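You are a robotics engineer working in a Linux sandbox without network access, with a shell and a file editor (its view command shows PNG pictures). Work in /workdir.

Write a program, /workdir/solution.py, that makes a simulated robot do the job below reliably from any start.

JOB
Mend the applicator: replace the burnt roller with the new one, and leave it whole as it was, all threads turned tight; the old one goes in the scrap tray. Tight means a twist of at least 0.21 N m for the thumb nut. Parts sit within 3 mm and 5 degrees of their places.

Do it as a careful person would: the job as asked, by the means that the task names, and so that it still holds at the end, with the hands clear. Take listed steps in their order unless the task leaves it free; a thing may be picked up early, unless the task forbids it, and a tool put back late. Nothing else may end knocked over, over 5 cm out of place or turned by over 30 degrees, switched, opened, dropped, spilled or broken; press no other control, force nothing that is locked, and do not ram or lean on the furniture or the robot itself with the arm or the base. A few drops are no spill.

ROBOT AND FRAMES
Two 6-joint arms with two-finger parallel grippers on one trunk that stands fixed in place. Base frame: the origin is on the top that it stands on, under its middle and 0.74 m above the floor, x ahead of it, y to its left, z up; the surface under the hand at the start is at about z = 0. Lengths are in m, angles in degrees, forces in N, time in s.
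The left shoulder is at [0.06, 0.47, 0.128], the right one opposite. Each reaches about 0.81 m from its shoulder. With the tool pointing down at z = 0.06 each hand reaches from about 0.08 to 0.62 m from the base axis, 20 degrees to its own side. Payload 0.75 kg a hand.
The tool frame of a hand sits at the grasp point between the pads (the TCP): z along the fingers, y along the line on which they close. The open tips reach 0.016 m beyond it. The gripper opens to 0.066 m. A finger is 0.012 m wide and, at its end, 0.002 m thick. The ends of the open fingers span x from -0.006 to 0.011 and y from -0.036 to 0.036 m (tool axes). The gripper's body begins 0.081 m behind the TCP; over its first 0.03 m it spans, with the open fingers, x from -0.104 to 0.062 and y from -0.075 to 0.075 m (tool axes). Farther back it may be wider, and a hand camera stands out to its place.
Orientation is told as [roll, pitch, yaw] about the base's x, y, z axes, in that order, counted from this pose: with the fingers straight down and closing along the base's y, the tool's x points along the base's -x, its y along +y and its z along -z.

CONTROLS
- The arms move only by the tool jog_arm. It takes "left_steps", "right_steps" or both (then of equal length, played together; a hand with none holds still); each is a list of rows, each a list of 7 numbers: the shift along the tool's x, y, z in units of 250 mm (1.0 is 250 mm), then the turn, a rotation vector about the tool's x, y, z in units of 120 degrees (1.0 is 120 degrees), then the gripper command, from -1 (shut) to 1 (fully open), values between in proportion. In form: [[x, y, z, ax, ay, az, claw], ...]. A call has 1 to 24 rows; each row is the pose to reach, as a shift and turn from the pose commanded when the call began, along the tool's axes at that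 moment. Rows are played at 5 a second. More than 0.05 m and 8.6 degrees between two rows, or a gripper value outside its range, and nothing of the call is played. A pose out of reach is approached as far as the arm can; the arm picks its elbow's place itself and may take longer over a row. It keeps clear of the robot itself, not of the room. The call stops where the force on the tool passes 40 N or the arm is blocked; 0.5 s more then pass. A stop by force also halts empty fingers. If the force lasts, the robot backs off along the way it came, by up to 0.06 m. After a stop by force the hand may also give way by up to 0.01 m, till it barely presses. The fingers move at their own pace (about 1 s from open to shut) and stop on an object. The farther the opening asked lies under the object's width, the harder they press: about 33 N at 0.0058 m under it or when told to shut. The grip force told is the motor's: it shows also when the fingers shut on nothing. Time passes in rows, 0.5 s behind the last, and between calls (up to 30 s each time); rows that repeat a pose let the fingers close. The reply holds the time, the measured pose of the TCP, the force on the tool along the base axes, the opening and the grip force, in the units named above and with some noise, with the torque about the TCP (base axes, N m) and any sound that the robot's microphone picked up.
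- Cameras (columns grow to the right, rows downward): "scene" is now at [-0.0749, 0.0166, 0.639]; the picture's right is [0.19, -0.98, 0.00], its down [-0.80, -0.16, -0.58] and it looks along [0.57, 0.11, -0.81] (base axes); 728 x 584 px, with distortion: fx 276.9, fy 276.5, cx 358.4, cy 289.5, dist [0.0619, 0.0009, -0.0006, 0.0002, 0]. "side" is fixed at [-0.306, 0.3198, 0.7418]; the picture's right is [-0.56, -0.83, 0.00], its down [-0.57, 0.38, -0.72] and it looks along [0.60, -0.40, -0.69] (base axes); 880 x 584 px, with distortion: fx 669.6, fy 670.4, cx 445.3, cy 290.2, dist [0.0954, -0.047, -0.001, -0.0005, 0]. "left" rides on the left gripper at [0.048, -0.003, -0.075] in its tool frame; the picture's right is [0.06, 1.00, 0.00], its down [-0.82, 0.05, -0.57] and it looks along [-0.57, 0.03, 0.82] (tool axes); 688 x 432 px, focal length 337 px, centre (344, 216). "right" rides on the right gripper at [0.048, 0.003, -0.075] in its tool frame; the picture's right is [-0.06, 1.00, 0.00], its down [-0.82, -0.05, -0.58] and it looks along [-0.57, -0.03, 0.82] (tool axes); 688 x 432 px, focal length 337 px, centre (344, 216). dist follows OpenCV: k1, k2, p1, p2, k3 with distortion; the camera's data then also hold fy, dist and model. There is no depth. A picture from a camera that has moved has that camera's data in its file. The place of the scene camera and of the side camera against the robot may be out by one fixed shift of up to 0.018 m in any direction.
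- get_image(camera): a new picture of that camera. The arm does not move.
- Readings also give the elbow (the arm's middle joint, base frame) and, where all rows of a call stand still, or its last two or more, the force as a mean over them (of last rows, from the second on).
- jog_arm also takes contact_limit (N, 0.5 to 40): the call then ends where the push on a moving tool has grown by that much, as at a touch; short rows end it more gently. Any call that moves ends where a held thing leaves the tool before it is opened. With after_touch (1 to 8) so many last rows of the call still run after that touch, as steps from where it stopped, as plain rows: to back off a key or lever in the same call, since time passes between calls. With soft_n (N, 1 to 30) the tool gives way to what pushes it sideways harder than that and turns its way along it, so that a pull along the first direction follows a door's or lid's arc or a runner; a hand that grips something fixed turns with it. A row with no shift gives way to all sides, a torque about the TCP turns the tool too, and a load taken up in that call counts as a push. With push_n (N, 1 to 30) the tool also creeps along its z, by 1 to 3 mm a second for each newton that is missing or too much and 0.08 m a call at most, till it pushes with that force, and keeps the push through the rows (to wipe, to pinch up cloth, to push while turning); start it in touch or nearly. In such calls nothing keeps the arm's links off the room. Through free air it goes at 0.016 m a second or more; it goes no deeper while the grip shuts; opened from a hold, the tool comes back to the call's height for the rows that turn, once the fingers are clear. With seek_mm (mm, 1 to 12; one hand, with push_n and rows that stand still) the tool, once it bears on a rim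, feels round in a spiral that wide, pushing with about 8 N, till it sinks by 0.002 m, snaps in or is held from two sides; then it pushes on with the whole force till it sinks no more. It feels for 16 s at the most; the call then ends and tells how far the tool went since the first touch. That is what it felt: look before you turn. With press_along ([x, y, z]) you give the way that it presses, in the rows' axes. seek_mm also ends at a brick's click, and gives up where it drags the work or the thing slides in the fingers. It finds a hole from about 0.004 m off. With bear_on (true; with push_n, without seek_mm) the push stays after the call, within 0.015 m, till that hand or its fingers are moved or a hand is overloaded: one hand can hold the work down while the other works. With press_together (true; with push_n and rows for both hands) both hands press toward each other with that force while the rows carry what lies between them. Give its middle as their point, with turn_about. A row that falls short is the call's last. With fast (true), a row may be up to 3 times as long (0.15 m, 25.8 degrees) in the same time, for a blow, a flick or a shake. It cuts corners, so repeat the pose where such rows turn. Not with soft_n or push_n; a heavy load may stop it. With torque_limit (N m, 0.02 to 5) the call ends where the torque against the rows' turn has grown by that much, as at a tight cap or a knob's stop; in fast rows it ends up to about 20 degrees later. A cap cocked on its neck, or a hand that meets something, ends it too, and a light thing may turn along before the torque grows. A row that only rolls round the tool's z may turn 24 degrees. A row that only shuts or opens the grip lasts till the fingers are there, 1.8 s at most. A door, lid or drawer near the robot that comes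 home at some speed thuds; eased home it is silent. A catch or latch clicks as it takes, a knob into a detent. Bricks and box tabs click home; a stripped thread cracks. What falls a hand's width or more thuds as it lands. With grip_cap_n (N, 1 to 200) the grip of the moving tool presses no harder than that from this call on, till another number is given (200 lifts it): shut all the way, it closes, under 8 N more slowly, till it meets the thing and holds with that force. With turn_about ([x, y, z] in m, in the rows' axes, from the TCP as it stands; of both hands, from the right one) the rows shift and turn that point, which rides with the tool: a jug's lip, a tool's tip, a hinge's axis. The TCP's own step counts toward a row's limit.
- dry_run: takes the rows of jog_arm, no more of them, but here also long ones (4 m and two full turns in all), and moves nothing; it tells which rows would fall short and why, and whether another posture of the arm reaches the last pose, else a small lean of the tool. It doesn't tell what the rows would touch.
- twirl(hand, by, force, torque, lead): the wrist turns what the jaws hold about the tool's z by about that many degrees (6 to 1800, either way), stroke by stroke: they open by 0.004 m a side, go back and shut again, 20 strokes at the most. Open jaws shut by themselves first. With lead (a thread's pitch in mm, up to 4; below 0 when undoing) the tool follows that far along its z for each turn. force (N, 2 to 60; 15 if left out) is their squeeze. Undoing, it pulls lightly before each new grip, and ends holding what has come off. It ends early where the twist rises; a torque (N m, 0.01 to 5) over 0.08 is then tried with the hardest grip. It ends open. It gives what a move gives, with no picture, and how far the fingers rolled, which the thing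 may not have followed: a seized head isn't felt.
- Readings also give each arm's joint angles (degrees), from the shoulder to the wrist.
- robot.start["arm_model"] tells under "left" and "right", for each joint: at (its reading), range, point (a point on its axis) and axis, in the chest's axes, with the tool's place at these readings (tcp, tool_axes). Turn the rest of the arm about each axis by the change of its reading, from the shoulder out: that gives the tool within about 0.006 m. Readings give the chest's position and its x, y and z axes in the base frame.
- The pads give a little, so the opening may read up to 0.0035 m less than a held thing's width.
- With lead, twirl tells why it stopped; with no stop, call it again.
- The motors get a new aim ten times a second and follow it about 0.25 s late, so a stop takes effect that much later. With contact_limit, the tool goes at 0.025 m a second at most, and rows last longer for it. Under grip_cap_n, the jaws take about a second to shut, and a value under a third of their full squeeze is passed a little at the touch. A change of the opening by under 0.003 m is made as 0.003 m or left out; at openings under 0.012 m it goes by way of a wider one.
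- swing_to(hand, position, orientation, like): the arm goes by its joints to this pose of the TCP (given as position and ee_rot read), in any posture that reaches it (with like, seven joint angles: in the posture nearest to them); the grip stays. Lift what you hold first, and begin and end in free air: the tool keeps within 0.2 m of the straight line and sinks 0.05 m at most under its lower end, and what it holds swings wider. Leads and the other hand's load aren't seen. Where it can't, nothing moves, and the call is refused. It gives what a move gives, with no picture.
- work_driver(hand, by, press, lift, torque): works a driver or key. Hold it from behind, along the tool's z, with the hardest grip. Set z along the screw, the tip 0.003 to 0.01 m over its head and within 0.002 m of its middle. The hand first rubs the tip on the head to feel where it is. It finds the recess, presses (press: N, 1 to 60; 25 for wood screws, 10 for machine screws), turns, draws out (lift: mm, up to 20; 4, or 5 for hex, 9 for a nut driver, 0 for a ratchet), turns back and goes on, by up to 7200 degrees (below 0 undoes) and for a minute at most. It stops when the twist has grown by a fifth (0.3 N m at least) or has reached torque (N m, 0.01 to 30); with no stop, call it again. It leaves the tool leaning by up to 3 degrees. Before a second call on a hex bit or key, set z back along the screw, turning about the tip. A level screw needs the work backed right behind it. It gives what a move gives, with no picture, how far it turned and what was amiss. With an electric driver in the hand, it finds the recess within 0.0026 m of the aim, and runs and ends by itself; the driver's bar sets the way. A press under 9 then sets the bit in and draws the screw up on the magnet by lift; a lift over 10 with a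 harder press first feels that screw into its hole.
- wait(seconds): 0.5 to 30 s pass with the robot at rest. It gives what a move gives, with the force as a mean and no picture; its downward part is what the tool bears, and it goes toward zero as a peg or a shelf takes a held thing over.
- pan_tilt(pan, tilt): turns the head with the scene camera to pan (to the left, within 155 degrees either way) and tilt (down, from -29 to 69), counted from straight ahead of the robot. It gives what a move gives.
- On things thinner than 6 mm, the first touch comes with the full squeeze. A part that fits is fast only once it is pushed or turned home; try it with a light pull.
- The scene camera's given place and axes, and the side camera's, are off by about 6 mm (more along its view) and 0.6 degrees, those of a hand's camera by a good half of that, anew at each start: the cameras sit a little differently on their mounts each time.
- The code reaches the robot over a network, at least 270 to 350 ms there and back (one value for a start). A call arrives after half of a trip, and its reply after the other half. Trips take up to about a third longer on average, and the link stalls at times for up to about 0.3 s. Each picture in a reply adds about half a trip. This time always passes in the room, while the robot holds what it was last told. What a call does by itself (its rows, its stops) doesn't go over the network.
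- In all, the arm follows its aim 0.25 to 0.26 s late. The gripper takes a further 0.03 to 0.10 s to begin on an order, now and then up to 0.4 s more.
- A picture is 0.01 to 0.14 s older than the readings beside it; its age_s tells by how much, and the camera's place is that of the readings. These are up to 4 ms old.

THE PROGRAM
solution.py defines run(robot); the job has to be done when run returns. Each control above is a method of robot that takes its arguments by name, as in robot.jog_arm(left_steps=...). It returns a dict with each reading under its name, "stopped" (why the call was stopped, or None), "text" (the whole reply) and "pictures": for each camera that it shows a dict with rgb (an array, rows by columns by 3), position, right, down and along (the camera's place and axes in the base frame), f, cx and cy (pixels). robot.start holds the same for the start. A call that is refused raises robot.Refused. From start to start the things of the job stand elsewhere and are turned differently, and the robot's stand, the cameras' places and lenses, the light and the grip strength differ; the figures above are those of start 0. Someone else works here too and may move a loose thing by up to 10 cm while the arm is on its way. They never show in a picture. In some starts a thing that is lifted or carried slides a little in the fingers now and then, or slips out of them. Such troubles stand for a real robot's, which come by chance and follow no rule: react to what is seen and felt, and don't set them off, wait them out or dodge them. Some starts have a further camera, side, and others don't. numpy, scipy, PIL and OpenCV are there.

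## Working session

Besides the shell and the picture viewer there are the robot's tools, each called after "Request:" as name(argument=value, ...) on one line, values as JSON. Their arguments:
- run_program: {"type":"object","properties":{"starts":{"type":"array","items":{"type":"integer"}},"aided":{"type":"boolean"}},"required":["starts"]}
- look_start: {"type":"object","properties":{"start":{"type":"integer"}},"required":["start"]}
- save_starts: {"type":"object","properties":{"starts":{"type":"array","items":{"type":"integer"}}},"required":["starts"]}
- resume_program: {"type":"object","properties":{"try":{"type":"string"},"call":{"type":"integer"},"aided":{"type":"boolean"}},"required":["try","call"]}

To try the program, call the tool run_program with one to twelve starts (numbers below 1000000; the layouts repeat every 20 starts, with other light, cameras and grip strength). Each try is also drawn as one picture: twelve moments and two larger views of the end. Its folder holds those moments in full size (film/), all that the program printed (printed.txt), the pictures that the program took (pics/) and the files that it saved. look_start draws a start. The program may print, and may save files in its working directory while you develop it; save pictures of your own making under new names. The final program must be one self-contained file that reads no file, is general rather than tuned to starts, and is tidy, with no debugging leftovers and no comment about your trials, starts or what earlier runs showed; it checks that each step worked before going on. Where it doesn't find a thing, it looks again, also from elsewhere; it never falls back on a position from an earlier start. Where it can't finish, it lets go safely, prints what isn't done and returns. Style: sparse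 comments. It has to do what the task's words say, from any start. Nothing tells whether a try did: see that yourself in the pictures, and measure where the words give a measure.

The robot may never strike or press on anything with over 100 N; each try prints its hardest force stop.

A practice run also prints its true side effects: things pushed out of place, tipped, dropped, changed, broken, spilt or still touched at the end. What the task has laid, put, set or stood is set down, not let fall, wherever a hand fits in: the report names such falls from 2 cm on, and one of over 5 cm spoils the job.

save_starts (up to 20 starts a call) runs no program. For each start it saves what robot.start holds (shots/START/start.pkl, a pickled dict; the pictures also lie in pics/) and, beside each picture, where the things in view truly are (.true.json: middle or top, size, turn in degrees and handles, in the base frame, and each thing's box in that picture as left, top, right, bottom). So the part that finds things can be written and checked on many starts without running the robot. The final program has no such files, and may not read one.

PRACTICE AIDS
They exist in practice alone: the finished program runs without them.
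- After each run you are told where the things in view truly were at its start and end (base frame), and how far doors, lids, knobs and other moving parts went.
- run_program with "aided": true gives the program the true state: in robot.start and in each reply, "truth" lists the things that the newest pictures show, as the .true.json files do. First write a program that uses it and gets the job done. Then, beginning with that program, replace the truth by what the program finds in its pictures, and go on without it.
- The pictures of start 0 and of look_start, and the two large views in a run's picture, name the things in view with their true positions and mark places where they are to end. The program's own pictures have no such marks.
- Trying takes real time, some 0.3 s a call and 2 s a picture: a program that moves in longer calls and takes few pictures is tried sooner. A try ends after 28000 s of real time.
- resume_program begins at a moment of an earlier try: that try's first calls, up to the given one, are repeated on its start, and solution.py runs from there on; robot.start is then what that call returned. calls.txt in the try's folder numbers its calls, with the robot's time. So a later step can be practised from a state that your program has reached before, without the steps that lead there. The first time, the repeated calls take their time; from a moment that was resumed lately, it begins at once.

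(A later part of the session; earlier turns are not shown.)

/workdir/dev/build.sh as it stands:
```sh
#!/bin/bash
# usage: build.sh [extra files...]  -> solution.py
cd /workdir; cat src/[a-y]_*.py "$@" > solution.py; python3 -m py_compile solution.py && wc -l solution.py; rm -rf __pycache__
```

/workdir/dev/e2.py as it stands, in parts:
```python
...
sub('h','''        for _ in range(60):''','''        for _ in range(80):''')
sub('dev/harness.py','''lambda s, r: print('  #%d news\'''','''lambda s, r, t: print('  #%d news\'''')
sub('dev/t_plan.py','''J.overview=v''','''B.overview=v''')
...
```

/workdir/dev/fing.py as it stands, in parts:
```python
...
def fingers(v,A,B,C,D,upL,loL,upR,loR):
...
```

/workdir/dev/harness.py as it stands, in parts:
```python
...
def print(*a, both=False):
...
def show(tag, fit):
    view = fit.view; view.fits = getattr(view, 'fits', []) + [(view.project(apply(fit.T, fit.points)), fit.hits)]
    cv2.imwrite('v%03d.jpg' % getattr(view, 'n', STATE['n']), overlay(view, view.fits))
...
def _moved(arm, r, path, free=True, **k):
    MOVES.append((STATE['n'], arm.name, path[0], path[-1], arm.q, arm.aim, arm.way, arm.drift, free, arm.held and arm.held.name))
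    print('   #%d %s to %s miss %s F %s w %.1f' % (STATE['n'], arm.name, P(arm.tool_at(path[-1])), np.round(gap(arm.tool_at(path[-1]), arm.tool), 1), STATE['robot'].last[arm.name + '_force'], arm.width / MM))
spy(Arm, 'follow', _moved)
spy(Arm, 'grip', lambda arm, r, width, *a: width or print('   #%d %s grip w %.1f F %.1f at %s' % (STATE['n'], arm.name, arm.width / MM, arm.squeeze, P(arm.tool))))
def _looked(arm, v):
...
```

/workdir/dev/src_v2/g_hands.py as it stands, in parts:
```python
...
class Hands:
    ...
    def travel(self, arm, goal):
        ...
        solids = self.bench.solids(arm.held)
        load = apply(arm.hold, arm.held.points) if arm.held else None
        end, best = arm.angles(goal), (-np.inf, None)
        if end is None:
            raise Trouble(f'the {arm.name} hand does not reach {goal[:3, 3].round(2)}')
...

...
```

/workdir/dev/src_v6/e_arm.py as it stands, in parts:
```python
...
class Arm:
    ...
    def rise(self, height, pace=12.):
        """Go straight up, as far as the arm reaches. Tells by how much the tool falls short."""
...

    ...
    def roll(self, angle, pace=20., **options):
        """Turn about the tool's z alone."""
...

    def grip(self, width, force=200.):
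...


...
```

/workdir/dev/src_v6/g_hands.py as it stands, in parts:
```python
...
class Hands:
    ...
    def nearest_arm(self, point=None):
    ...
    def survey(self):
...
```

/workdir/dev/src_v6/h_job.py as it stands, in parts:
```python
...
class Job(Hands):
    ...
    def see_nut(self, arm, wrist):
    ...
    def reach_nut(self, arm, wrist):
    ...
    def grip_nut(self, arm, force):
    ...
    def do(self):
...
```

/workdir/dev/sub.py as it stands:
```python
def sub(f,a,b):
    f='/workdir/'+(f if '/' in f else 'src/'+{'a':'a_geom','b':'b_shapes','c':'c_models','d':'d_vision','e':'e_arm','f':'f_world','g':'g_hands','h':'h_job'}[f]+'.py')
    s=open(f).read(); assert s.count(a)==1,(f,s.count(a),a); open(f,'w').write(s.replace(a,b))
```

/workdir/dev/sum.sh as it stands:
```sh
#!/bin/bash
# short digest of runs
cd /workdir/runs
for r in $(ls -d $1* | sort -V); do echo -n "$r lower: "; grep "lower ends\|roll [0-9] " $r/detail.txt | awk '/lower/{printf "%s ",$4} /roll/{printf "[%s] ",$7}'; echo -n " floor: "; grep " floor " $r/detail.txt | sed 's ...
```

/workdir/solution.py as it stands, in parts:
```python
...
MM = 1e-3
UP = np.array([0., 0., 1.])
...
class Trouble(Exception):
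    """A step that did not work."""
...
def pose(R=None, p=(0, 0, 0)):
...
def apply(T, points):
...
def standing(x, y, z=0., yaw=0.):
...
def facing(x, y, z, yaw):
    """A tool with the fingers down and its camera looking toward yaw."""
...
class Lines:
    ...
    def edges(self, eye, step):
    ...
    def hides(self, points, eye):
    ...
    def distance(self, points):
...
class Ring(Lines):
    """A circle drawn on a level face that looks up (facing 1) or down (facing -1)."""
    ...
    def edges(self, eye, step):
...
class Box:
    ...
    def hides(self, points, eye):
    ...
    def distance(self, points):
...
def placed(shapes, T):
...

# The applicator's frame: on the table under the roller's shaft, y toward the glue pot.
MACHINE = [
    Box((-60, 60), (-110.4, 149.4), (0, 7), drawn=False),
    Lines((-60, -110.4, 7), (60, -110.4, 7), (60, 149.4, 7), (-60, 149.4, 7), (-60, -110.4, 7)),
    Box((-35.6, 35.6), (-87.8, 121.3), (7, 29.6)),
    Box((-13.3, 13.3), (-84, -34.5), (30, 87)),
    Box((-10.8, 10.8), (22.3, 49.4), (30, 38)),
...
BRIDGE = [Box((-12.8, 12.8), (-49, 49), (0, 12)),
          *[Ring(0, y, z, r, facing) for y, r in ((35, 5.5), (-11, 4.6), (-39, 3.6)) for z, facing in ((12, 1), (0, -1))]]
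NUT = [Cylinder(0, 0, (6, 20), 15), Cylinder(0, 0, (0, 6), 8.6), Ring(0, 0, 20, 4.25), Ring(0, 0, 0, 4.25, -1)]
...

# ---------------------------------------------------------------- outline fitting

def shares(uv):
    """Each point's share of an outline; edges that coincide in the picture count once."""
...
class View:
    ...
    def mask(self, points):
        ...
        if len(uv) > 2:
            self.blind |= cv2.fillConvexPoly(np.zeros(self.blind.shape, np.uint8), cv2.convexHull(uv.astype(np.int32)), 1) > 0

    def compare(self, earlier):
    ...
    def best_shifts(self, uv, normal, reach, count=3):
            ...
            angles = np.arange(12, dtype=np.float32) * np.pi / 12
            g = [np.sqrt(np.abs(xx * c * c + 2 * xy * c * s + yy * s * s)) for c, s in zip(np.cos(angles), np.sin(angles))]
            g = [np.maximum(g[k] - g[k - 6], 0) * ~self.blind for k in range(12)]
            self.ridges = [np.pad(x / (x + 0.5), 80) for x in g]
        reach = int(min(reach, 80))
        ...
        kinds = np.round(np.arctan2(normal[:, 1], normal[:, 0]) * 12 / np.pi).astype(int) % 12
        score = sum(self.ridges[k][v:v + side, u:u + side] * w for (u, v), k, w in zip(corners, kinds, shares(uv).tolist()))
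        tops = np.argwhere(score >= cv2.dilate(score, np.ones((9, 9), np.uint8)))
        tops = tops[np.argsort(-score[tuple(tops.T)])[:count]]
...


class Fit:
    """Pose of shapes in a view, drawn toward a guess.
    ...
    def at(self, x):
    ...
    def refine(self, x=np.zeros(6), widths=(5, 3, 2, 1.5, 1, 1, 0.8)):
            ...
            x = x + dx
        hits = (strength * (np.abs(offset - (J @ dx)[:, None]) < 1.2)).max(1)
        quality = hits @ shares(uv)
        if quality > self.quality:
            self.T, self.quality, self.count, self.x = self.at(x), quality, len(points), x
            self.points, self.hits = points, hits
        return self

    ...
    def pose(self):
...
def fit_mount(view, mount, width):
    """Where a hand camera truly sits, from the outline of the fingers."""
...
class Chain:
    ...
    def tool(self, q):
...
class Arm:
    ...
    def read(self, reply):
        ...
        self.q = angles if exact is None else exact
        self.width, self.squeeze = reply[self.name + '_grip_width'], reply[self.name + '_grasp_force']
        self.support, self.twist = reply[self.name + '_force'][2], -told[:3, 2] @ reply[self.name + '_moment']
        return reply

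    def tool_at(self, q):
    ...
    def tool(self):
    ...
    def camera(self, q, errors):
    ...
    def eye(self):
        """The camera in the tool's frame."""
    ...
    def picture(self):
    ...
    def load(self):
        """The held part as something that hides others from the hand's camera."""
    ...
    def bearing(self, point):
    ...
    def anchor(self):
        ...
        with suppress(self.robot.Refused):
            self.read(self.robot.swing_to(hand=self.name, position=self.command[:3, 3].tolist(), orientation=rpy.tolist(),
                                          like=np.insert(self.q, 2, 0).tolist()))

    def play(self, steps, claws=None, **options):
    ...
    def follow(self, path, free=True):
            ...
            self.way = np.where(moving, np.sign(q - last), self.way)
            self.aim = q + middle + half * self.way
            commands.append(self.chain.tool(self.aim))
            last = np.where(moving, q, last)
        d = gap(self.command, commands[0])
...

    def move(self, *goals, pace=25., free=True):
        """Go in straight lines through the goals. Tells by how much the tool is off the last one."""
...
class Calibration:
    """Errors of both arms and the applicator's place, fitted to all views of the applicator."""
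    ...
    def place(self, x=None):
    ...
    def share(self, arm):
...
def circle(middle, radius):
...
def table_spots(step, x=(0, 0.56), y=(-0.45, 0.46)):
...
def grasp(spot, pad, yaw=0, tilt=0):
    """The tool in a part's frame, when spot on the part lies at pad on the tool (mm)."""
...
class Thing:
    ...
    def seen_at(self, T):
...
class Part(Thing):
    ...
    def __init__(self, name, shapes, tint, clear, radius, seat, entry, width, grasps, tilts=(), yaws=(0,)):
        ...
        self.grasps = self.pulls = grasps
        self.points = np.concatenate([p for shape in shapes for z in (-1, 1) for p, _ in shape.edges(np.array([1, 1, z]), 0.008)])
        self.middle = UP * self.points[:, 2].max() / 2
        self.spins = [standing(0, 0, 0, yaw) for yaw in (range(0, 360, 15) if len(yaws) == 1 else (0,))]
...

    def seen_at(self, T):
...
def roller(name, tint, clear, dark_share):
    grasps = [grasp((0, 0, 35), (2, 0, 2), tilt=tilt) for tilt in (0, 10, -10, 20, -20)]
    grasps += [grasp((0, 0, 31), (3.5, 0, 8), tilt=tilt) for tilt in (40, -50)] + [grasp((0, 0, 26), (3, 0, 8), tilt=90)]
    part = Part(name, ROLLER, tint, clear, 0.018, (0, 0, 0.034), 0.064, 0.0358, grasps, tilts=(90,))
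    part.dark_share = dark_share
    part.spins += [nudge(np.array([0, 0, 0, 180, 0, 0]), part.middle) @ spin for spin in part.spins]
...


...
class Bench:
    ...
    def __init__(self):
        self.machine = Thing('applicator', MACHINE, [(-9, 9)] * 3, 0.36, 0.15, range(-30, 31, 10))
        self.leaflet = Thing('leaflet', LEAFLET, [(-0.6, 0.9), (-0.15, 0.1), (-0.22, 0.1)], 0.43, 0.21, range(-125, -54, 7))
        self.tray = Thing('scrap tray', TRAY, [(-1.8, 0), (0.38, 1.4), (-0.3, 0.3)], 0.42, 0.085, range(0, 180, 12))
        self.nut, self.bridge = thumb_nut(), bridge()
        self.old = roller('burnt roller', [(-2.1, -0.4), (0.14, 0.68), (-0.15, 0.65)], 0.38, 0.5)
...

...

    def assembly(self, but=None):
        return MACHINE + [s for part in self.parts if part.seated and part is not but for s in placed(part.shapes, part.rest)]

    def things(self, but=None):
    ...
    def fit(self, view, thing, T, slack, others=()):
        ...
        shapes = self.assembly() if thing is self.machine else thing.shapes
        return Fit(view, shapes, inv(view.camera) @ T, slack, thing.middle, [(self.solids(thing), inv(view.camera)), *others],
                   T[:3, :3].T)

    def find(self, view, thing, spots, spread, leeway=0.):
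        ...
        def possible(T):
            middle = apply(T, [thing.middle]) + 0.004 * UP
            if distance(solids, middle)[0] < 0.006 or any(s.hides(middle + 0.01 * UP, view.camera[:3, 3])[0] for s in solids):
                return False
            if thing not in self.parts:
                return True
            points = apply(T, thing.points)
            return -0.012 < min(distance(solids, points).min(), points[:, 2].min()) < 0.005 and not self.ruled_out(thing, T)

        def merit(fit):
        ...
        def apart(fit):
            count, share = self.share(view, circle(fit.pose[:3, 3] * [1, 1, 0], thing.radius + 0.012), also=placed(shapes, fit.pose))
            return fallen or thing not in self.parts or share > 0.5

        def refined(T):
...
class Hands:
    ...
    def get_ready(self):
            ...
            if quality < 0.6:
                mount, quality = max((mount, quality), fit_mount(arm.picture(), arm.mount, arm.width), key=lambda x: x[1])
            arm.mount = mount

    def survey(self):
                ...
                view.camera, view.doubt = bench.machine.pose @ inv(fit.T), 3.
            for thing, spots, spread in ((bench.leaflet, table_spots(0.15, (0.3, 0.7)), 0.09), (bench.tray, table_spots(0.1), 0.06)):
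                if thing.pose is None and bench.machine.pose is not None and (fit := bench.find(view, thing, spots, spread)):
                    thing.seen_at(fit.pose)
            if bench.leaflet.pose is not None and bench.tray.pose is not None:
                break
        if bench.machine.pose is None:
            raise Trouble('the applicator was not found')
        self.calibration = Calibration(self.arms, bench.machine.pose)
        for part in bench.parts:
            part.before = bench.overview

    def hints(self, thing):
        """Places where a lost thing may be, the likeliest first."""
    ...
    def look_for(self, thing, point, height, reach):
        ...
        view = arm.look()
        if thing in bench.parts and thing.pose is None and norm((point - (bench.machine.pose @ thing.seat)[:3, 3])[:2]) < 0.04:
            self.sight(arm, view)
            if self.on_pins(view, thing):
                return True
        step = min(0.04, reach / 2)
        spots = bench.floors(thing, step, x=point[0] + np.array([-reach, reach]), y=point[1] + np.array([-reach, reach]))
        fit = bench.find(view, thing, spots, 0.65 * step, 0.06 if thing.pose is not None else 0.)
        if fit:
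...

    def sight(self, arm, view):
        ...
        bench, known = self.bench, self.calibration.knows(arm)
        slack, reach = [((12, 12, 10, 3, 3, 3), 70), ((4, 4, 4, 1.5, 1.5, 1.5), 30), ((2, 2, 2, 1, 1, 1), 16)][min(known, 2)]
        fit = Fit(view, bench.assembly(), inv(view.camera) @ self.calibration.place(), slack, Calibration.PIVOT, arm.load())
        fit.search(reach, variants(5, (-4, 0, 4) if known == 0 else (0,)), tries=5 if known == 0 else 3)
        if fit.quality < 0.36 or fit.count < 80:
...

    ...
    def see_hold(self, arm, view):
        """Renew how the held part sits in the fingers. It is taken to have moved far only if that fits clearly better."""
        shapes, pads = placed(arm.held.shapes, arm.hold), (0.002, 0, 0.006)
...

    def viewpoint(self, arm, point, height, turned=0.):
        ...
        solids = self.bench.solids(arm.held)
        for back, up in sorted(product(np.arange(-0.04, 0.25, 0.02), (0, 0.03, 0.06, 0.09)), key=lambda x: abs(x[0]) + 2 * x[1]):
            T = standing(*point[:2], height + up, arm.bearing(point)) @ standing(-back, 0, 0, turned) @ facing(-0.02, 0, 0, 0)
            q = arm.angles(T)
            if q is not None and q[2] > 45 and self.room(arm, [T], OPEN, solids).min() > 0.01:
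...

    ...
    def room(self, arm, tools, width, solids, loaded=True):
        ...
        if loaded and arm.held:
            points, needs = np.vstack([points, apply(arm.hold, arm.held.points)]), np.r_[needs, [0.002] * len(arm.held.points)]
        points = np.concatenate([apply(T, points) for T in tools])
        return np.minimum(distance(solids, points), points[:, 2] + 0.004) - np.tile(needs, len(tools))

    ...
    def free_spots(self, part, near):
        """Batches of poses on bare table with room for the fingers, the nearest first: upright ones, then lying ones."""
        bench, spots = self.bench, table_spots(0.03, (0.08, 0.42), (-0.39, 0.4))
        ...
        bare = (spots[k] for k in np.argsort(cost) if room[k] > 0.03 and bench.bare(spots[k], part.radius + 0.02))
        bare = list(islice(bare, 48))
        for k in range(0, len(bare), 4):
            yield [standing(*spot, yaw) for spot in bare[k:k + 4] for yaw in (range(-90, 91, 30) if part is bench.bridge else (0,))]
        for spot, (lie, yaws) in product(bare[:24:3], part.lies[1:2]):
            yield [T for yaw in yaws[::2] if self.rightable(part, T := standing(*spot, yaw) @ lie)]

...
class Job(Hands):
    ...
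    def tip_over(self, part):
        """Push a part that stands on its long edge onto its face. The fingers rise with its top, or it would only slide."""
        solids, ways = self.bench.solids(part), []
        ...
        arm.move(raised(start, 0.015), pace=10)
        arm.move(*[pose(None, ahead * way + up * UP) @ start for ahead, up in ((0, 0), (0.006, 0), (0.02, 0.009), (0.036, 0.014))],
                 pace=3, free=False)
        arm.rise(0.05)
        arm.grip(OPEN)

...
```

```bash
cd /workdir/dev && python3 - <<'E'
from sub import sub
sub('c',"""          *[Ring(0, y, z, r, facing) for y, r in ((35, 5.5), (-11, 4.6), (-39, 3.6)) for z, facing in ((12, 1), (0, -1))]]""",
"""          *[Ring(0, y, z, r, side) for y, r in ((35, 5.5), (-11, 4.6), (-39, 3.6)) for z, side in ((12, 1), (0, -1))]]""")
sub('c',"# The applicator's frame","\n# The applicator's frame")
sub('d',"""            self.blind |= cv2.fillConvexPoly(np.zeros(self.blind.shape, np.uint8), cv2.convexHull(uv.astype(np.int32)), 1) > 0
""","""            hull = cv2.convexHull(uv.astype(np.int32))
            self.blind |= cv2.fillConvexPoly(np.zeros(self.blind.shape, np.uint8), hull, 1) > 0
""")
sub('d',"""            g = [np.sqrt(np.abs(xx * c * c + 2 * xy * c * s + yy * s * s)) for c, s in zip(np.cos(angles), np.sin(angles))]
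""","""            g = [np.sqrt(np.abs(xx * c * c + 2 * xy * c * s + yy * s * s))
                 for c, s in zip(np.cos(angles), np.sin(angles))]
""")
sub('d',"""        score = sum(self.ridges[k][v:v + side, u:u + side] * w for (u, v), k, w in zip(corners, kinds, shares(uv).tolist()))
""","""        score = sum(self.ridges[k][v:v + side, u:u + side] * weight
                    for (u, v), k, weight in zip(corners, kinds, shares(uv).tolist()))
""")
sub('d',"""            self.T, self.quality, self.count, self.x = self.at(x), quality, len(points), x
            self.points, self.hits = points, hits
""","""            self.x, self.T, self.quality, self.points, self.count = x, self.at(x), quality, points, len(points)
""")
sub('d',"""        hits = (strength * (np.abs(offset - (J @ dx)[:, None]) < 1.2)).max(1)
        quality = hits @ shares(uv)
""","""        quality = (strength * (np.abs(offset - (J @ dx)[:, None]) < 1.2)).max(1) @ shares(uv)
""")
sub('d',"\n# ---------------------------------------------------------------- outline fitting","\n\n# ---------------------------------------------------------------- outline fitting")
sub('e',"""            self.read(self.robot.swing_to(hand=self.name, position=self.command[:3, 3].tolist(), orientation=rpy.tolist(),
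                                          like=np.insert(self.q, 2, 0).tolist()))
""","""            self.read(self.robot.swing_to(hand=self.name, position=self.command[:3, 3].tolist(),
                                          orientation=rpy.tolist(), like=np.insert(self.q, 2, 0).tolist()))
""")
sub('e',"""        self.width, self.squeeze = reply[self.name + '_grip_width'], reply[self.name + '_grasp_force']
""","""        self.width = reply[self.name + '_grip_width']
""")
sub('e',"""        self.support, self.twist = reply[self.name + '_force'][2], -told[:3, 2] @ reply[self.name + '_moment']
        return reply
""","""        self.support, self.twist = reply[self.name + '_force'][2], -told[:3, 2] @ reply[self.name + '_moment']
        return reply
""")
sub('e',"""            self.aim = q + middle + half * self.way
            commands.append(self.chain.tool(self.aim))
""","""            commands.append(self.chain.tool(q + middle + half * self.way))
""")
sub('f',"""        self.points = np.concatenate([p for shape in shapes for z in (-1, 1) for p, _ in shape.edges(np.array([1, 1, z]), 0.008)])
""","""        self.points = np.concatenate([points for shape in shapes for z in (-1, 1)
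                                      for points, _ in shape.edges(np.array([1, 1, z]), 0.008)])
""")
sub('f',"""for tilt in (40, -50)] + [grasp((0, 0, 26), (3, 0, 8), tilt=90)]
""","""for tilt in (40, -50)]
    grasps += [grasp((0, 0, 26), (3, 0, 8), tilt=90)]
""")
sub('f',"""0.43, 0.21, range(-125, -54, 7))
""","""0.43, 0.21,
                             range(-125, -54, 7))
""")
sub('f',"""        return MACHINE + [s for part in self.parts if part.seated and part is not but for s in placed(part.shapes, part.rest)]
""","""        return MACHINE + [shape for part in self.parts if part.seated for shape in placed(part.shapes, part.rest)]
""")
sub('f',"def assembly(self, but=None):","def assembly(self):")
sub('f',"""        return Fit(view, shapes, inv(view.camera) @ T, slack, thing.middle, [(self.solids(thing), inv(view.camera)), *others],
                   T[:3, :3].T)
""","""        others = [(self.solids(thing), inv(view.camera)), *others]
        return Fit(view, shapes, inv(view.camera) @ T, slack, thing.middle, others, T[:3, :3].T)
""")
sub('f',"""            middle = apply(T, [thing.middle]) + 0.004 * UP
            if distance(solids, middle)[0] < 0.006 or any(s.hides(middle + 0.01 * UP, view.camera[:3, 3])[0] for s in solids):
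                return False
""","""            middle, eye = apply(T, [thing.middle]) + 0.004 * UP, view.camera[:3, 3]
            if distance(solids, middle)[0] < 0.006 or any(solid.hides(middle + 0.01 * UP, eye)[0] for solid in solids):
                return False
""")
sub('f',"""            return -0.012 < min(distance(solids, points).min(), points[:, 2].min()) < 0.005 and not self.ruled_out(thing, T)
""","""            supported = -0.012 < min(distance(solids, points).min(), points[:, 2].min()) < 0.005
            return supported and not self.ruled_out(thing, T)
""")
sub('f',"""            count, share = self.share(view, circle(fit.pose[:3, 3] * [1, 1, 0], thing.radius + 0.012), also=placed(shapes, fit.pose))
            return fallen or thing not in self.parts or share > 0.5
""","""            around = circle(fit.pose[:3, 3] * [1, 1, 0], thing.radius + 0.012)
            return fallen or thing not in self.parts or self.share(view, around, also=placed(shapes, fit.pose))[1] > 0.5
""")
sub('g',"""                mount, quality = max((mount, quality), fit_mount(arm.picture(), arm.mount, arm.width), key=lambda x: x[1])
            arm.mount = mount
""","""                second, second_quality = fit_mount(arm.picture(), arm.mount, arm.width)
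                mount = second if second_quality > quality else mount
            arm.mount = mount
""")
sub('g',"""            for thing, spots, spread in ((bench.leaflet, table_spots(0.15, (0.3, 0.7)), 0.09), (bench.tray, table_spots(0.1), 0.06)):
                if thing.pose is None and bench.machine.pose is not None and (fit := bench.find(view, thing, spots, spread)):
                    thing.seen_at(fit.pose)
""","""            if bench.machine.pose is None:
                continue
            for thing, spots, spread in ((bench.leaflet, table_spots(0.15, (0.3, 0.7)), 0.09),
                                         (bench.tray, table_spots(0.1), 0.06)):
                if thing.pose is None and (fit := bench.find(view, thing, spots, spread)):
                    thing.seen_at(fit.pose)
""")
sub('g',"""        if bench.machine.pose is None:
            raise Trouble('the applicator was not found')
""","""        if bench.machine.pose is None:
            bench.machine.lies = [(np.eye(4), range(0, 360, 10))]
            raise Trouble('the applicator was not found')
""")
sub('g',"""        if thing in bench.parts and thing.pose is None and norm((point - (bench.machine.pose @ thing.seat)[:3, 3])[:2]) < 0.04:
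""","""        lost_part = thing in bench.parts and thing.pose is None
        if lost_part and norm((point - (bench.machine.pose @ thing.seat)[:3, 3])[:2]) < 0.04:
""")
sub('g',"""        step = min(0.04, reach / 2)
        spots = bench.floors(thing, step, x=point[0] + np.array([-reach, reach]), y=point[1] + np.array([-reach, reach]))
""","""        step, span = min(0.04, reach / 2), np.array([-reach, reach])
        spots = bench.floors(thing, step, x=point[0] + span, y=point[1] + span)
""")
sub('g',"""        slack, reach = [((12, 12, 10, 3, 3, 3), 70), ((4, 4, 4, 1.5, 1.5, 1.5), 30), ((2, 2, 2, 1, 1, 1), 16)][min(known, 2)]
        fit = Fit(view, bench.assembly(), inv(view.camera) @ self.calibration.place(), slack, Calibration.PIVOT, arm.load())
""","""        slack = [(12, 12, 10, 3, 3, 3), (4, 4, 4, 1.5, 1.5, 1.5), (2, 2, 2, 1, 1, 1)][min(known, 2)]
        reach, guess = (70, 30, 16)[min(known, 2)], inv(view.camera) @ self.calibration.place()
        fit = Fit(view, bench.assembly(), guess, slack, Calibration.PIVOT, arm.load())
""")
sub('g',"Renew how the held part sits in the fingers. It is taken to have moved far only if that fits clearly better.",
        "Renew how the held part sits in the fingers. A far shift is believed only if it fits clearly better.")
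sub('g',"""        for back, up in sorted(product(np.arange(-0.04, 0.25, 0.02), (0, 0.03, 0.06, 0.09)), key=lambda x: abs(x[0]) + 2 * x[1]):
            T = standing(*point[:2], height + up, arm.bearing(point)) @ standing(-back, 0, 0, turned) @ facing(-0.02, 0, 0, 0)
""","""        over, offsets = standing(*point[:2], height, arm.bearing(point)), np.arange(-0.04, 0.25, 0.02)
        for back, up in sorted(product(offsets, (0, 0.03, 0.06, 0.09)), key=lambda x: abs(x[0]) + 2 * x[1]):
            T = over @ standing(-back, 0, up, turned) @ facing(-0.02, 0, 0, 0)
""")
sub('g',"""            points, needs = np.vstack([points, apply(arm.hold, arm.held.points)]), np.r_[needs, [0.002] * len(arm.held.points)]
""","""            load = apply(arm.hold, arm.held.points)
            points, needs = np.vstack([points, load]), np.r_[needs, np.full(len(load), 0.002)]
""")
sub('g',"Batches of poses on bare table with room for the fingers, the nearest first: upright ones, then lying ones.",
        "Batches of poses on bare table with room for the fingers, the nearest first: upright, then lying.")
sub('g',"""        bare = list(islice(bare, 48))
        for k in range(0, len(bare), 4):
            yield [standing(*spot, yaw) for spot in bare[k:k + 4] for yaw in (range(-90, 91, 30) if part is bench.bridge else (0,))]
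""","""        bare, turns = list(islice(bare, 48)), range(-90, 91, 30) if part is bench.bridge else (0,)
        for k in range(0, len(bare), 4):
            yield [standing(*spot, yaw) for spot in bare[k:k + 4] for yaw in turns]
""")
sub('h',"Push a part that stands on its long edge onto its face. The fingers rise with its top, or it would only slide.",
        "Push a part from its long edge onto its face. The fingers rise with its top, or it would only slide.")
sub('h',"""        arm.move(*[pose(None, ahead * way + up * UP) @ start for ahead, up in ((0, 0), (0.006, 0), (0.02, 0.009), (0.036, 0.014))],
                 pace=3, free=False)
""","""        push = [ahead * way + up * UP for ahead, up in ((0, 0), (0.006, 0), (0.02, 0.009), (0.036, 0.014))]
        arm.move(*[pose(None, shift) @ start for shift in push], pace=3, free=False)
""")
# harness
sub('dev/harness.py',"arm.q, arm.aim, arm.way","arm.q, None, arm.way")
sub('dev/harness.py',"arm.width / MM, arm.squeeze,","arm.width / MM, STATE['robot'].last[arm.name + '_grasp_force'],")
sub('dev/harness.py',"fit.points)), fit.hits)]","fit.points)), (0, 255, 0))]")
E
cd /workdir; grep -n "assembly(" src/*.py; dev/build.sh; awk 'length>120{print FILENAME":"FNR": "$0}' solution.py; python3 - <<'E'
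import re
s=open('/workdir/solution.py').read()
print([s[:m.start()].count('\n') for m in re.finditer(r'\n\n\n\n',s)])
L=s.split('\n')
for i,l in enumerate(L):
    if (l.startswith('def ') or l.startswith('class ') or l.startswith('# ----')) and not (L[i-1]=='' and (L[i-2]=='' or L[i-2].startswith('# ---'))): print(i+1,l)
    if l.rstrip()!=l: print('ws',i+1)
E
```

```text
src/f_world.py:152:    def assembly(self):
src/f_world.py:167:        shapes = placed(self.assembly(), self.machine.pose) + placed(TRAY, self.tray.pose)
src/f_world.py:207:        shapes = self.assembly() if thing is self.machine else thing.shapes
src/f_world.py:213:        solids, shapes = self.solids(thing), self.assembly() if thing is self.machine else thing.shapes
src/g_hands.py:135:        fit = Fit(view, bench.assembly(), guess, slack, Calibration.PIVOT, arm.load())
1727 solution.py
[527]
```

```bash
cd /workdir && python3 - <<'E'
import glob
for f in sorted(glob.glob('src/[a-y]_*.py')):
    s=open(f).read().rstrip('\n')+'\n'
    if not f.startswith('src/a_'): s='\n\n'+s.lstrip('\n')
    open(f,'w').write(s)
E
dev/build.sh; grep -c "" solution.py; python3 -c "
import re
s=open('/workdir/solution.py').read()
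print([s[:m.start()].count('\n') for m in re.finditer(r'\n\n\n\n',s)]); print(s[-900:])"; grep -n "truth\|open(\|pickle\|imwrite" solution.py; md5sum solution.py; cp solution.py dev/final_v1.py
```

```text
1726 solution.py
1726
[]
 scrap tray': bench.scrapped,
                  'the new roller is not on its shaft': bench.new.seated,
                  'the bridge is not on its pins': bench.bridge.seated,
                  'the thumb nut is not tightened': self.tight}
        return [text for text, done in checks.items() if not done]

    def do(self):
        troubles = 0
        for _ in range(80):
            step = self.next_step()
            if step is None or troubles > (18 if step[0] == self.put_away else 15):
                break
            try:
                step[0](*step[1:])
            except Exception as trouble:
                print(f'Setback: {trouble}.')
                troubles += 5 if step[0] == self.search else 1
                self.recover()
        self.leave()
        print('Not done: ' + '; '.join(self.undone()) + '.' if self.undone() else 'Done.')


def run(robot):
    Job(robot).do()

e3bd7d3d97e19950f19bb1307b56b13a  solution.py
```

Request:
run_program(starts=[200000,200001,200002,200003,200004,200005], aided=false)

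```text
start 200000: the program ran to its end; ended at 640 s after 328 calls; force stops 0; side effects: none; picture: runs/033_start200000/film.png
truly, at the start (base frame, m): new roller middle [0.334, -0.236, 0.026], turned 151.0 degrees; bearing bridge middle [0.28, -0.075, 0.093], turned -90.0 degrees; thumb nut middle [0.28, -0.086, 0.109], turned -90.0 degrees; burnt roller middle [0.28, -0.04, 0.06], turned -90.0 degrees; scrap tray top [0.153, 0.215, 0.004], turned -104.0 degrees; applicator leaflet middle [0.5, 0.078, 0.133], turned -79.0 degrees; scrap tray middle [0.153, 0.215, 0.015], turned -104.0 degrees
truly, at the end (base frame, m): new roller middle [0.28, -0.04, 0.06], turned -150.0 degrees; bearing bridge middle [0.28, -0.075, 0.093], turned -90.0 degrees; thumb nut middle [0.28, -0.086, 0.109], turned 95.0 degrees; burnt roller middle [0.154, 0.213, 0.03], turned -58.0 degrees; scrap tray top [0.153, 0.215, 0.004], turned -104.0 degrees; scrap tray middle [0.153, 0.215, 0.015], turned -104.0 degrees; applicator leaflet middle [0.5, 0.078, 0.133], turned -79.0 degrees
Done.

start 200001: the program ran to its end; ended at 649 s after 347 calls; force stops 0; side effects: none; picture: runs/033_start200001/film.png
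truly, at the start (base frame, m): new roller middle [0.19, -0.222, 0.026], turned 37.0 degrees; bearing bridge middle [0.28, -0.075, 0.093], turned -90.0 degrees; thumb nut middle [0.28, -0.086, 0.109], turned -90.0 degrees; burnt roller middle [0.28, -0.04, 0.06], turned -90.0 degrees; scrap tray top [0.198, 0.196, 0.004], turned -82.0 degrees; applicator leaflet middle [0.455, -0.173, 0.133], turned -93.0 degrees; scrap tray middle [0.198, 0.196, 0.015], turned -82.0 degrees
truly, at the end (base frame, m): new roller middle [0.28, -0.04, 0.06], turned 51.0 degrees; bearing bridge middle [0.28, -0.075, 0.093], turned -90.0 degrees; thumb nut middle [0.28, -0.086, 0.109], turned 25.0 degrees; burnt roller middle [0.201, 0.194, 0.03], turned -51.0 degrees; scrap tray top [0.198, 0.195, 0.004], turned -82.0 degrees; scrap tray middle [0.198, 0.195, 0.015], turned -82.0 degrees; applicator leaflet middle [0.455, -0.173, 0.133], turned -93.0 degrees
Done.

start 200002: the program ran to its end; ended at 641 s after 330 calls; force stops 0; side effects: none; picture: runs/033_start200002/film.png
truly, at the start (base frame, m): new roller middle [0.325, -0.265, 0.026], turned 16.0 degrees; bearing bridge middle [0.28, -0.025, 0.093], turned -90.0 degrees; thumb nut middle [0.28, -0.036, 0.109], turned -90.0 degrees; burnt roller middle [0.28, 0.01, 0.06], turned -90.0 degrees; scrap tray top [0.159, 0.186, 0.004], turned -124.0 degrees; scrap tray middle [0.159, 0.186, 0.015], turned -124.0 degrees; applicator leaflet middle [0.567, 0.093, 0.133], turned -91.0 degrees
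truly, at the end (base frame, m): new roller middle [0.28, 0.01, 0.06], turned 52.0 degrees; bearing bridge middle [0.28, -0.025, 0.093], turned -90.0 degrees; thumb nut middle [0.28, -0.036, 0.109], turned 8.0 degrees; burnt roller middle [0.163, 0.183, 0.03], turned -48.0 degrees; scrap tray top [0.159, 0.186, 0.004], turned -124.0 degrees; scrap tray middle [0.159, 0.186, 0.015], turned -124.0 degrees
Done.

start 200003: the program ran to its end; ended at 661 s after 337 calls; force stops 0; side effects: none; picture: runs/033_start200003/film.png
truly, at the start (base frame, m): new roller middle [0.298, -0.224, 0.026], turned -58.0 degrees; bearing bridge middle [0.18, -0.075, 0.093], turned -90.0 degrees; thumb nut middle [0.18, -0.086, 0.109], turned -90.0 degrees; burnt roller middle [0.18, -0.04, 0.06], turned -90.0 degrees; scrap tray top [0.228, 0.222, 0.004], turned -122.0 degrees; applicator leaflet middle [0.472, -0.036, 0.133], turned -92.0 degrees; scrap tray middle [0.228, 0.222, 0.015], turned -122.0 degrees
truly, at the end (base frame, m): new roller middle [0.18, -0.04, 0.06], turned -15.0 degrees; bearing bridge middle [0.18, -0.075, 0.093], turned -90.0 degrees; thumb nut middle [0.18, -0.086, 0.109], turned 41.0 degrees; burnt roller middle [0.231, 0.219, 0.03], turned -63.0 degrees; scrap tray top [0.228, 0.222, 0.004], turned -122.0 degrees; scrap tray middle [0.228, 0.222, 0.015], turned -122.0 degrees; applicator leaflet middle [0.472, -0.036, 0.133], turned -92.0 degrees
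Done.

start 200004: the program ran to its end; ended at 654 s after 335 calls; force stops 0; side effects: none; picture: runs/033_start200004/film.png
truly, at the start (base frame, m): new roller middle [0.384, -0.148, 0.026], turned 155.0 degrees; bearing bridge middle [0.28, -0.025, 0.093], turned -90.0 degrees; thumb nut middle [0.28, -0.036, 0.109], turned -90.0 degrees; burnt roller middle [0.28, 0.01, 0.06], turned -90.0 degrees; scrap tray top [0.167, 0.286, 0.004], turned -117.0 degrees; scrap tray middle [0.167, 0.286, 0.015], turned -117.0 degrees; applicator leaflet middle [0.593, -0.004, 0.133], turned -97.0 degrees
truly, at the end (base frame, m): new roller middle [0.28, 0.01, 0.06], turned -180.0 degrees; bearing bridge middle [0.28, -0.025, 0.093], turned -90.0 degrees; thumb nut middle [0.28, -0.036, 0.109], turned 5.0 degrees; burnt roller middle [0.168, 0.283, 0.03], turned -71.0 degrees; scrap tray top [0.167, 0.285, 0.004], turned -117.0 degrees; scrap tray middle [0.167, 0.285, 0.015], turned -117.0 degrees
Done.

start 200005: the program ran to its end; ended at 680 s after 346 calls; force stops 0; side effects: none; picture: runs/033_start200005/film.png
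truly, at the start (base frame, m): new roller middle [0.223, -0.028, 0.026], turned 75.0 degrees; bearing bridge middle [0.33, 0.025, 0.093], turned -90.0 degrees; thumb nut middle [0.33, 0.014, 0.109], turned -90.0 degrees; burnt roller middle [0.33, 0.06, 0.06], turned -90.0 degrees; scrap tray top [0.327, 0.338, 0.004], turned -75.0 degrees; scrap tray middle [0.327, 0.338, 0.015], turned -75.0 degrees; applicator leaflet middle [0.623, 0.088, 0.133], turned -82.0 degrees
truly, at the end (base frame, m): new roller middle [0.33, 0.06, 0.06], turned 75.0 degrees; bearing bridge middle [0.33, 0.025, 0.093], turned -90.0 degrees; thumb nut middle [0.33, 0.014, 0.109], turned 153.0 degrees; burnt roller middle [0.33, 0.336, 0.03], turned 1.0 degrees; scrap tray top [0.327, 0.338, 0.004], turned -75.0 degrees; scrap tray middle [0.327, 0.338, 0.015], turned -75.0 degrees
Done.
```

View /workdir/runs/033_start200003/film.png

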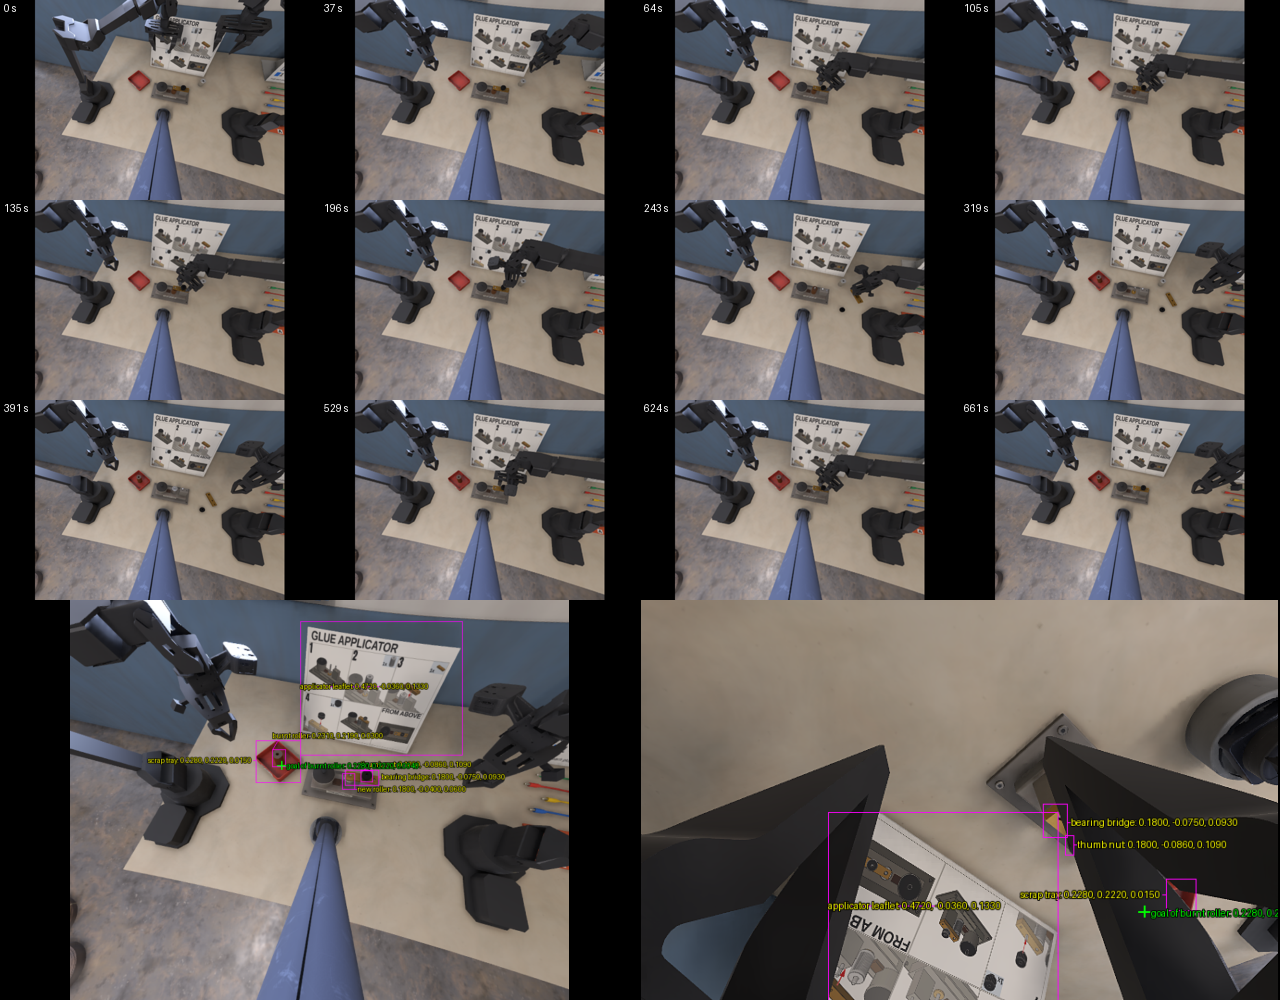

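```bash
cd /workdir/runs && ls 033_start200003; tail -40 033_start200003/calls.txt | cut -c1-200; for r in 033_*; do cat $r/printed.txt; done
```

```text
calls.txt
film
film.png
pics
printed.txt
solution.py
298 574.9 s jog_arm
299 578.0 s jog_arm
300 579.5 s jog_arm
301 581.3 s jog_arm
302 583.6 s jog_arm
303 587.9 s jog_arm
304 589.5 s jog_arm
305 592.6 s jog_arm
306 594.8 s jog_arm
307 599.2 s jog_arm
308 600.9 s jog_arm
309 604.1 s jog_arm
310 606.8 s jog_arm
311 611.5 s jog_arm
312 613.1 s jog_arm
313 616.2 s jog_arm
314 618.4 s jog_arm
315 623.5 s jog_arm
316 625.3 s jog_arm
317 627.0 s jog_arm
318 628.6 s jog_arm
319 629.8 s swing_to
320 635.5 s jog_arm
321 637.7 s jog_arm
322 638.1 s get_image
323 640.4 s jog_arm
324 642.1 s jog_arm
325 643.1 s jog_arm
326 645.0 s jog_arm
327 646.1 s jog_arm
328 647.2 s jog_arm
329 648.2 s jog_arm
330 649.3 s jog_arm
331 650.4 s jog_arm
332 651.5 s jog_arm
333 652.6 s jog_arm
334 654.3 s jog_arm
335 656.2 s jog_arm
336 659.9 s jog_arm
337 660.3 s get_image
Done.
Done.
Done.
Done.
Done.
Done.
```

```bash
cd /workdir && cat dev/resume_h.py; dev/sum.sh 031 | cut -c1-220; grep -n "roll" runs/031_start100014/detail.txt | grep -v roller | tail -22
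```

```text
# ---- resume with restored state
RUN, CALL, LOST = '024_start1012', 105, 'bridge'
DROPS.clear()
def _run(robot):
    S = pickle.load(open('/workdir/shots/1012/start.pkl', 'rb'))
    now = robot.start
    robot.start = {**S, **{k: v for k, v in now.items() if k != 'pictures'}}
    robot.start['pictures'] = S['pictures']
    D = pickle.load(open(f'/workdir/runs/{RUN}/log.pkl', 'rb'))
    V = [w for w in D['views'] if w['n'] <= CALL]
    job = Job(robot); b = job.bench
    for arm in job.arms:
        a0 = Arm(type('R', (), {'start': S}), arm.name)
        arm.mount, _ = fit_mount(View(S['pictures'][arm.name]), a0.mount, a0.width)
        arm.claw = 2 * arm.width / OPEN - 1
        arm.anchor()
    w = V[-1]
    for t in (b.machine, b.leaflet, b.tray, *b.parts):
        t.pose = w['poses'].get(t.name); t.seated = t.name in w['seated']
    job.calibration = Calibration(job.arms, levelled(b.machine.pose))
    b.bridge.pose, b.bridge.last_seen = None, np.array([0.152, -0.117, 0.1])
    b.overview = job.look_around()
    job.do()
031_start100014 lower: 0.6 0.5 0.5 -0.2 0.9 -0.4 [0.05] [0.41]  floor: 56:0.98 26:0.92 52:0.98 
031_start100015 lower: -0.1 -0.4 0.6 -0.3 -1.1 -1.5 [0.02] [0.32] [0.51]  floor: 57:0.98 32:0.93 0:0.0) 
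031_start100016 lower: 0.7 0.4 2.3 -0.1 -0.1 -0.5 [0.02] [0.28] [0.28] [0.22] [0.10] [0.14] [0.19] [0.24] [0.35] [0.39]  floor: 58:0.98 29:0.96 36:0.97 
031_start100017 lower: -0.2 0.3 2.6 0.1 -0.7 -0.8 [0.03] [0.26] [0.39]  floor: 62:0.98 35:0.91 46:0.97 
031_start100018 lower: 0.8 0.6 -0.3 -0.0 0.7 -0.4 [0.06] [0.38] [0.42]  floor: 61:0.98 30:0.96 50:0.98 
031_start100019 lower: 0.6 -0.6 1.1 -0.3 0.1 -0.9 [0.02] [0.33] [0.41]  floor: 56:0.98 28:0.93 51:0.98 
031_start100023 lower: 1.1 -0.7 1.4 -0.5 -0.4 4.2 -1.5 [-0.01] [0.18] [0.21] [0.29] [0.31] [0.32] [0.40]  floor: 56:0.98 29:0.96 53:0.98 
031_start100025 lower: 0.7 0.9 -0.5 2.5 -0.6 -1.6 [0.02] [0.36]  floor: 56:0.98 29:0.93 44:0.97 
269:   #274 roll 220 q7 109.3 twist 0.06 w 31.4 [283.3 -85.6 125.0 | yaw 130.7 lean 0.2]
271:   #278 roll 220 q7 108.9 twist 0.05 w 30.7 [284.6 -87.1 124.7 | yaw 130.8 lean 0.4]
273:   #282 roll 220 q7 108.9 twist 0.06 w 30.7 [283.8 -86.1 124.4 | yaw 130.8 lean 0.4]
275:   #286 roll 220 q7 109.4 twist 0.06 w 31.4 [284.4 -86.9 124.2 | yaw 130.1 lean 0.5]
277:   #290 roll 220 q7 108.7 twist 0.08 w 31.4 [283.6 -85.9 123.0 | yaw 130.8 lean 0.7]
279:   #294 roll 220 q7 108.7 twist 0.04 w 30.7 [284.5 -86.8 122.5 | yaw 130.8 lean 0.5]
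281:   #298 roll 220 q7 108.7 twist 0.07 w 30.7 [283.2 -85.4 121.3 | yaw 130.7 lean 1.0]
285:   #304 roll 220 q7 109.4 twist 0.07 w 31.4 [284.0 -86.7 120.8 | yaw 130.6 lean 0.4]
287:   #308 roll 220 q7 109.7 twist 0.04 w 31.4 [283.8 -86.5 120.8 | yaw 130.3 lean 0.3]
290:   #312 roll 220 q7 96.5 twist -0.17 w 30.3 [279.6 -83.4 120.9 | yaw 143.6 lean 0.9]
297:   #322 roll 4 q7 -51.1 twist 0.05 w 50.0 [285.4 -87.9 117.5 | yaw -69.1 lean 0.3]
299:   #324 roll 2 q7 -50.9 twist 0.41 w 30.3 [284.8 -88.3 118.5 | yaw -69.2 lean 0.5]
```

```bash
cd /workdir && cat > dev/undo_h.py <<'E'


# ---- measures the twist at which the nut lets go, as delivered and as left
def breakaway(job, tag):
    arm, nut = job.nearest_arm(), job.bench.nut
    wrist = -arm.side * 40
    job.see_nut(arm, wrist); job.reach_nut(arm, wrist)
    arm.roll(-4); free = [arm.twist]
    for _ in range(3): arm.roll(-1.); free.append(arm.twist)
    job.grip_nut(arm, 200); rows = []
    for k in range(45):
        arm.roll(-0.5 if k < 25 else -3); rows.append((round(float(arm.q[5]), 1), round(float(arm.twist), 2)))
    print(tag, 'free', np.round(free, 2), 'peak net %.2f' % (np.mean(free) - min(r[1] for r in rows)), [r[1] for r in rows], 'q7', rows[0][0], rows[24][0], rows[-1][0])
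    arm.grip(nut.opening); arm.rise(0.04)
def run(robot):
    job = Job(robot)
    job.survey(); breakaway(job, 'as delivered')
    job.do(); breakaway(job, 'as left')
E
dev/build.sh dev/undo_h.py
```

```text
1744 solution.py
```

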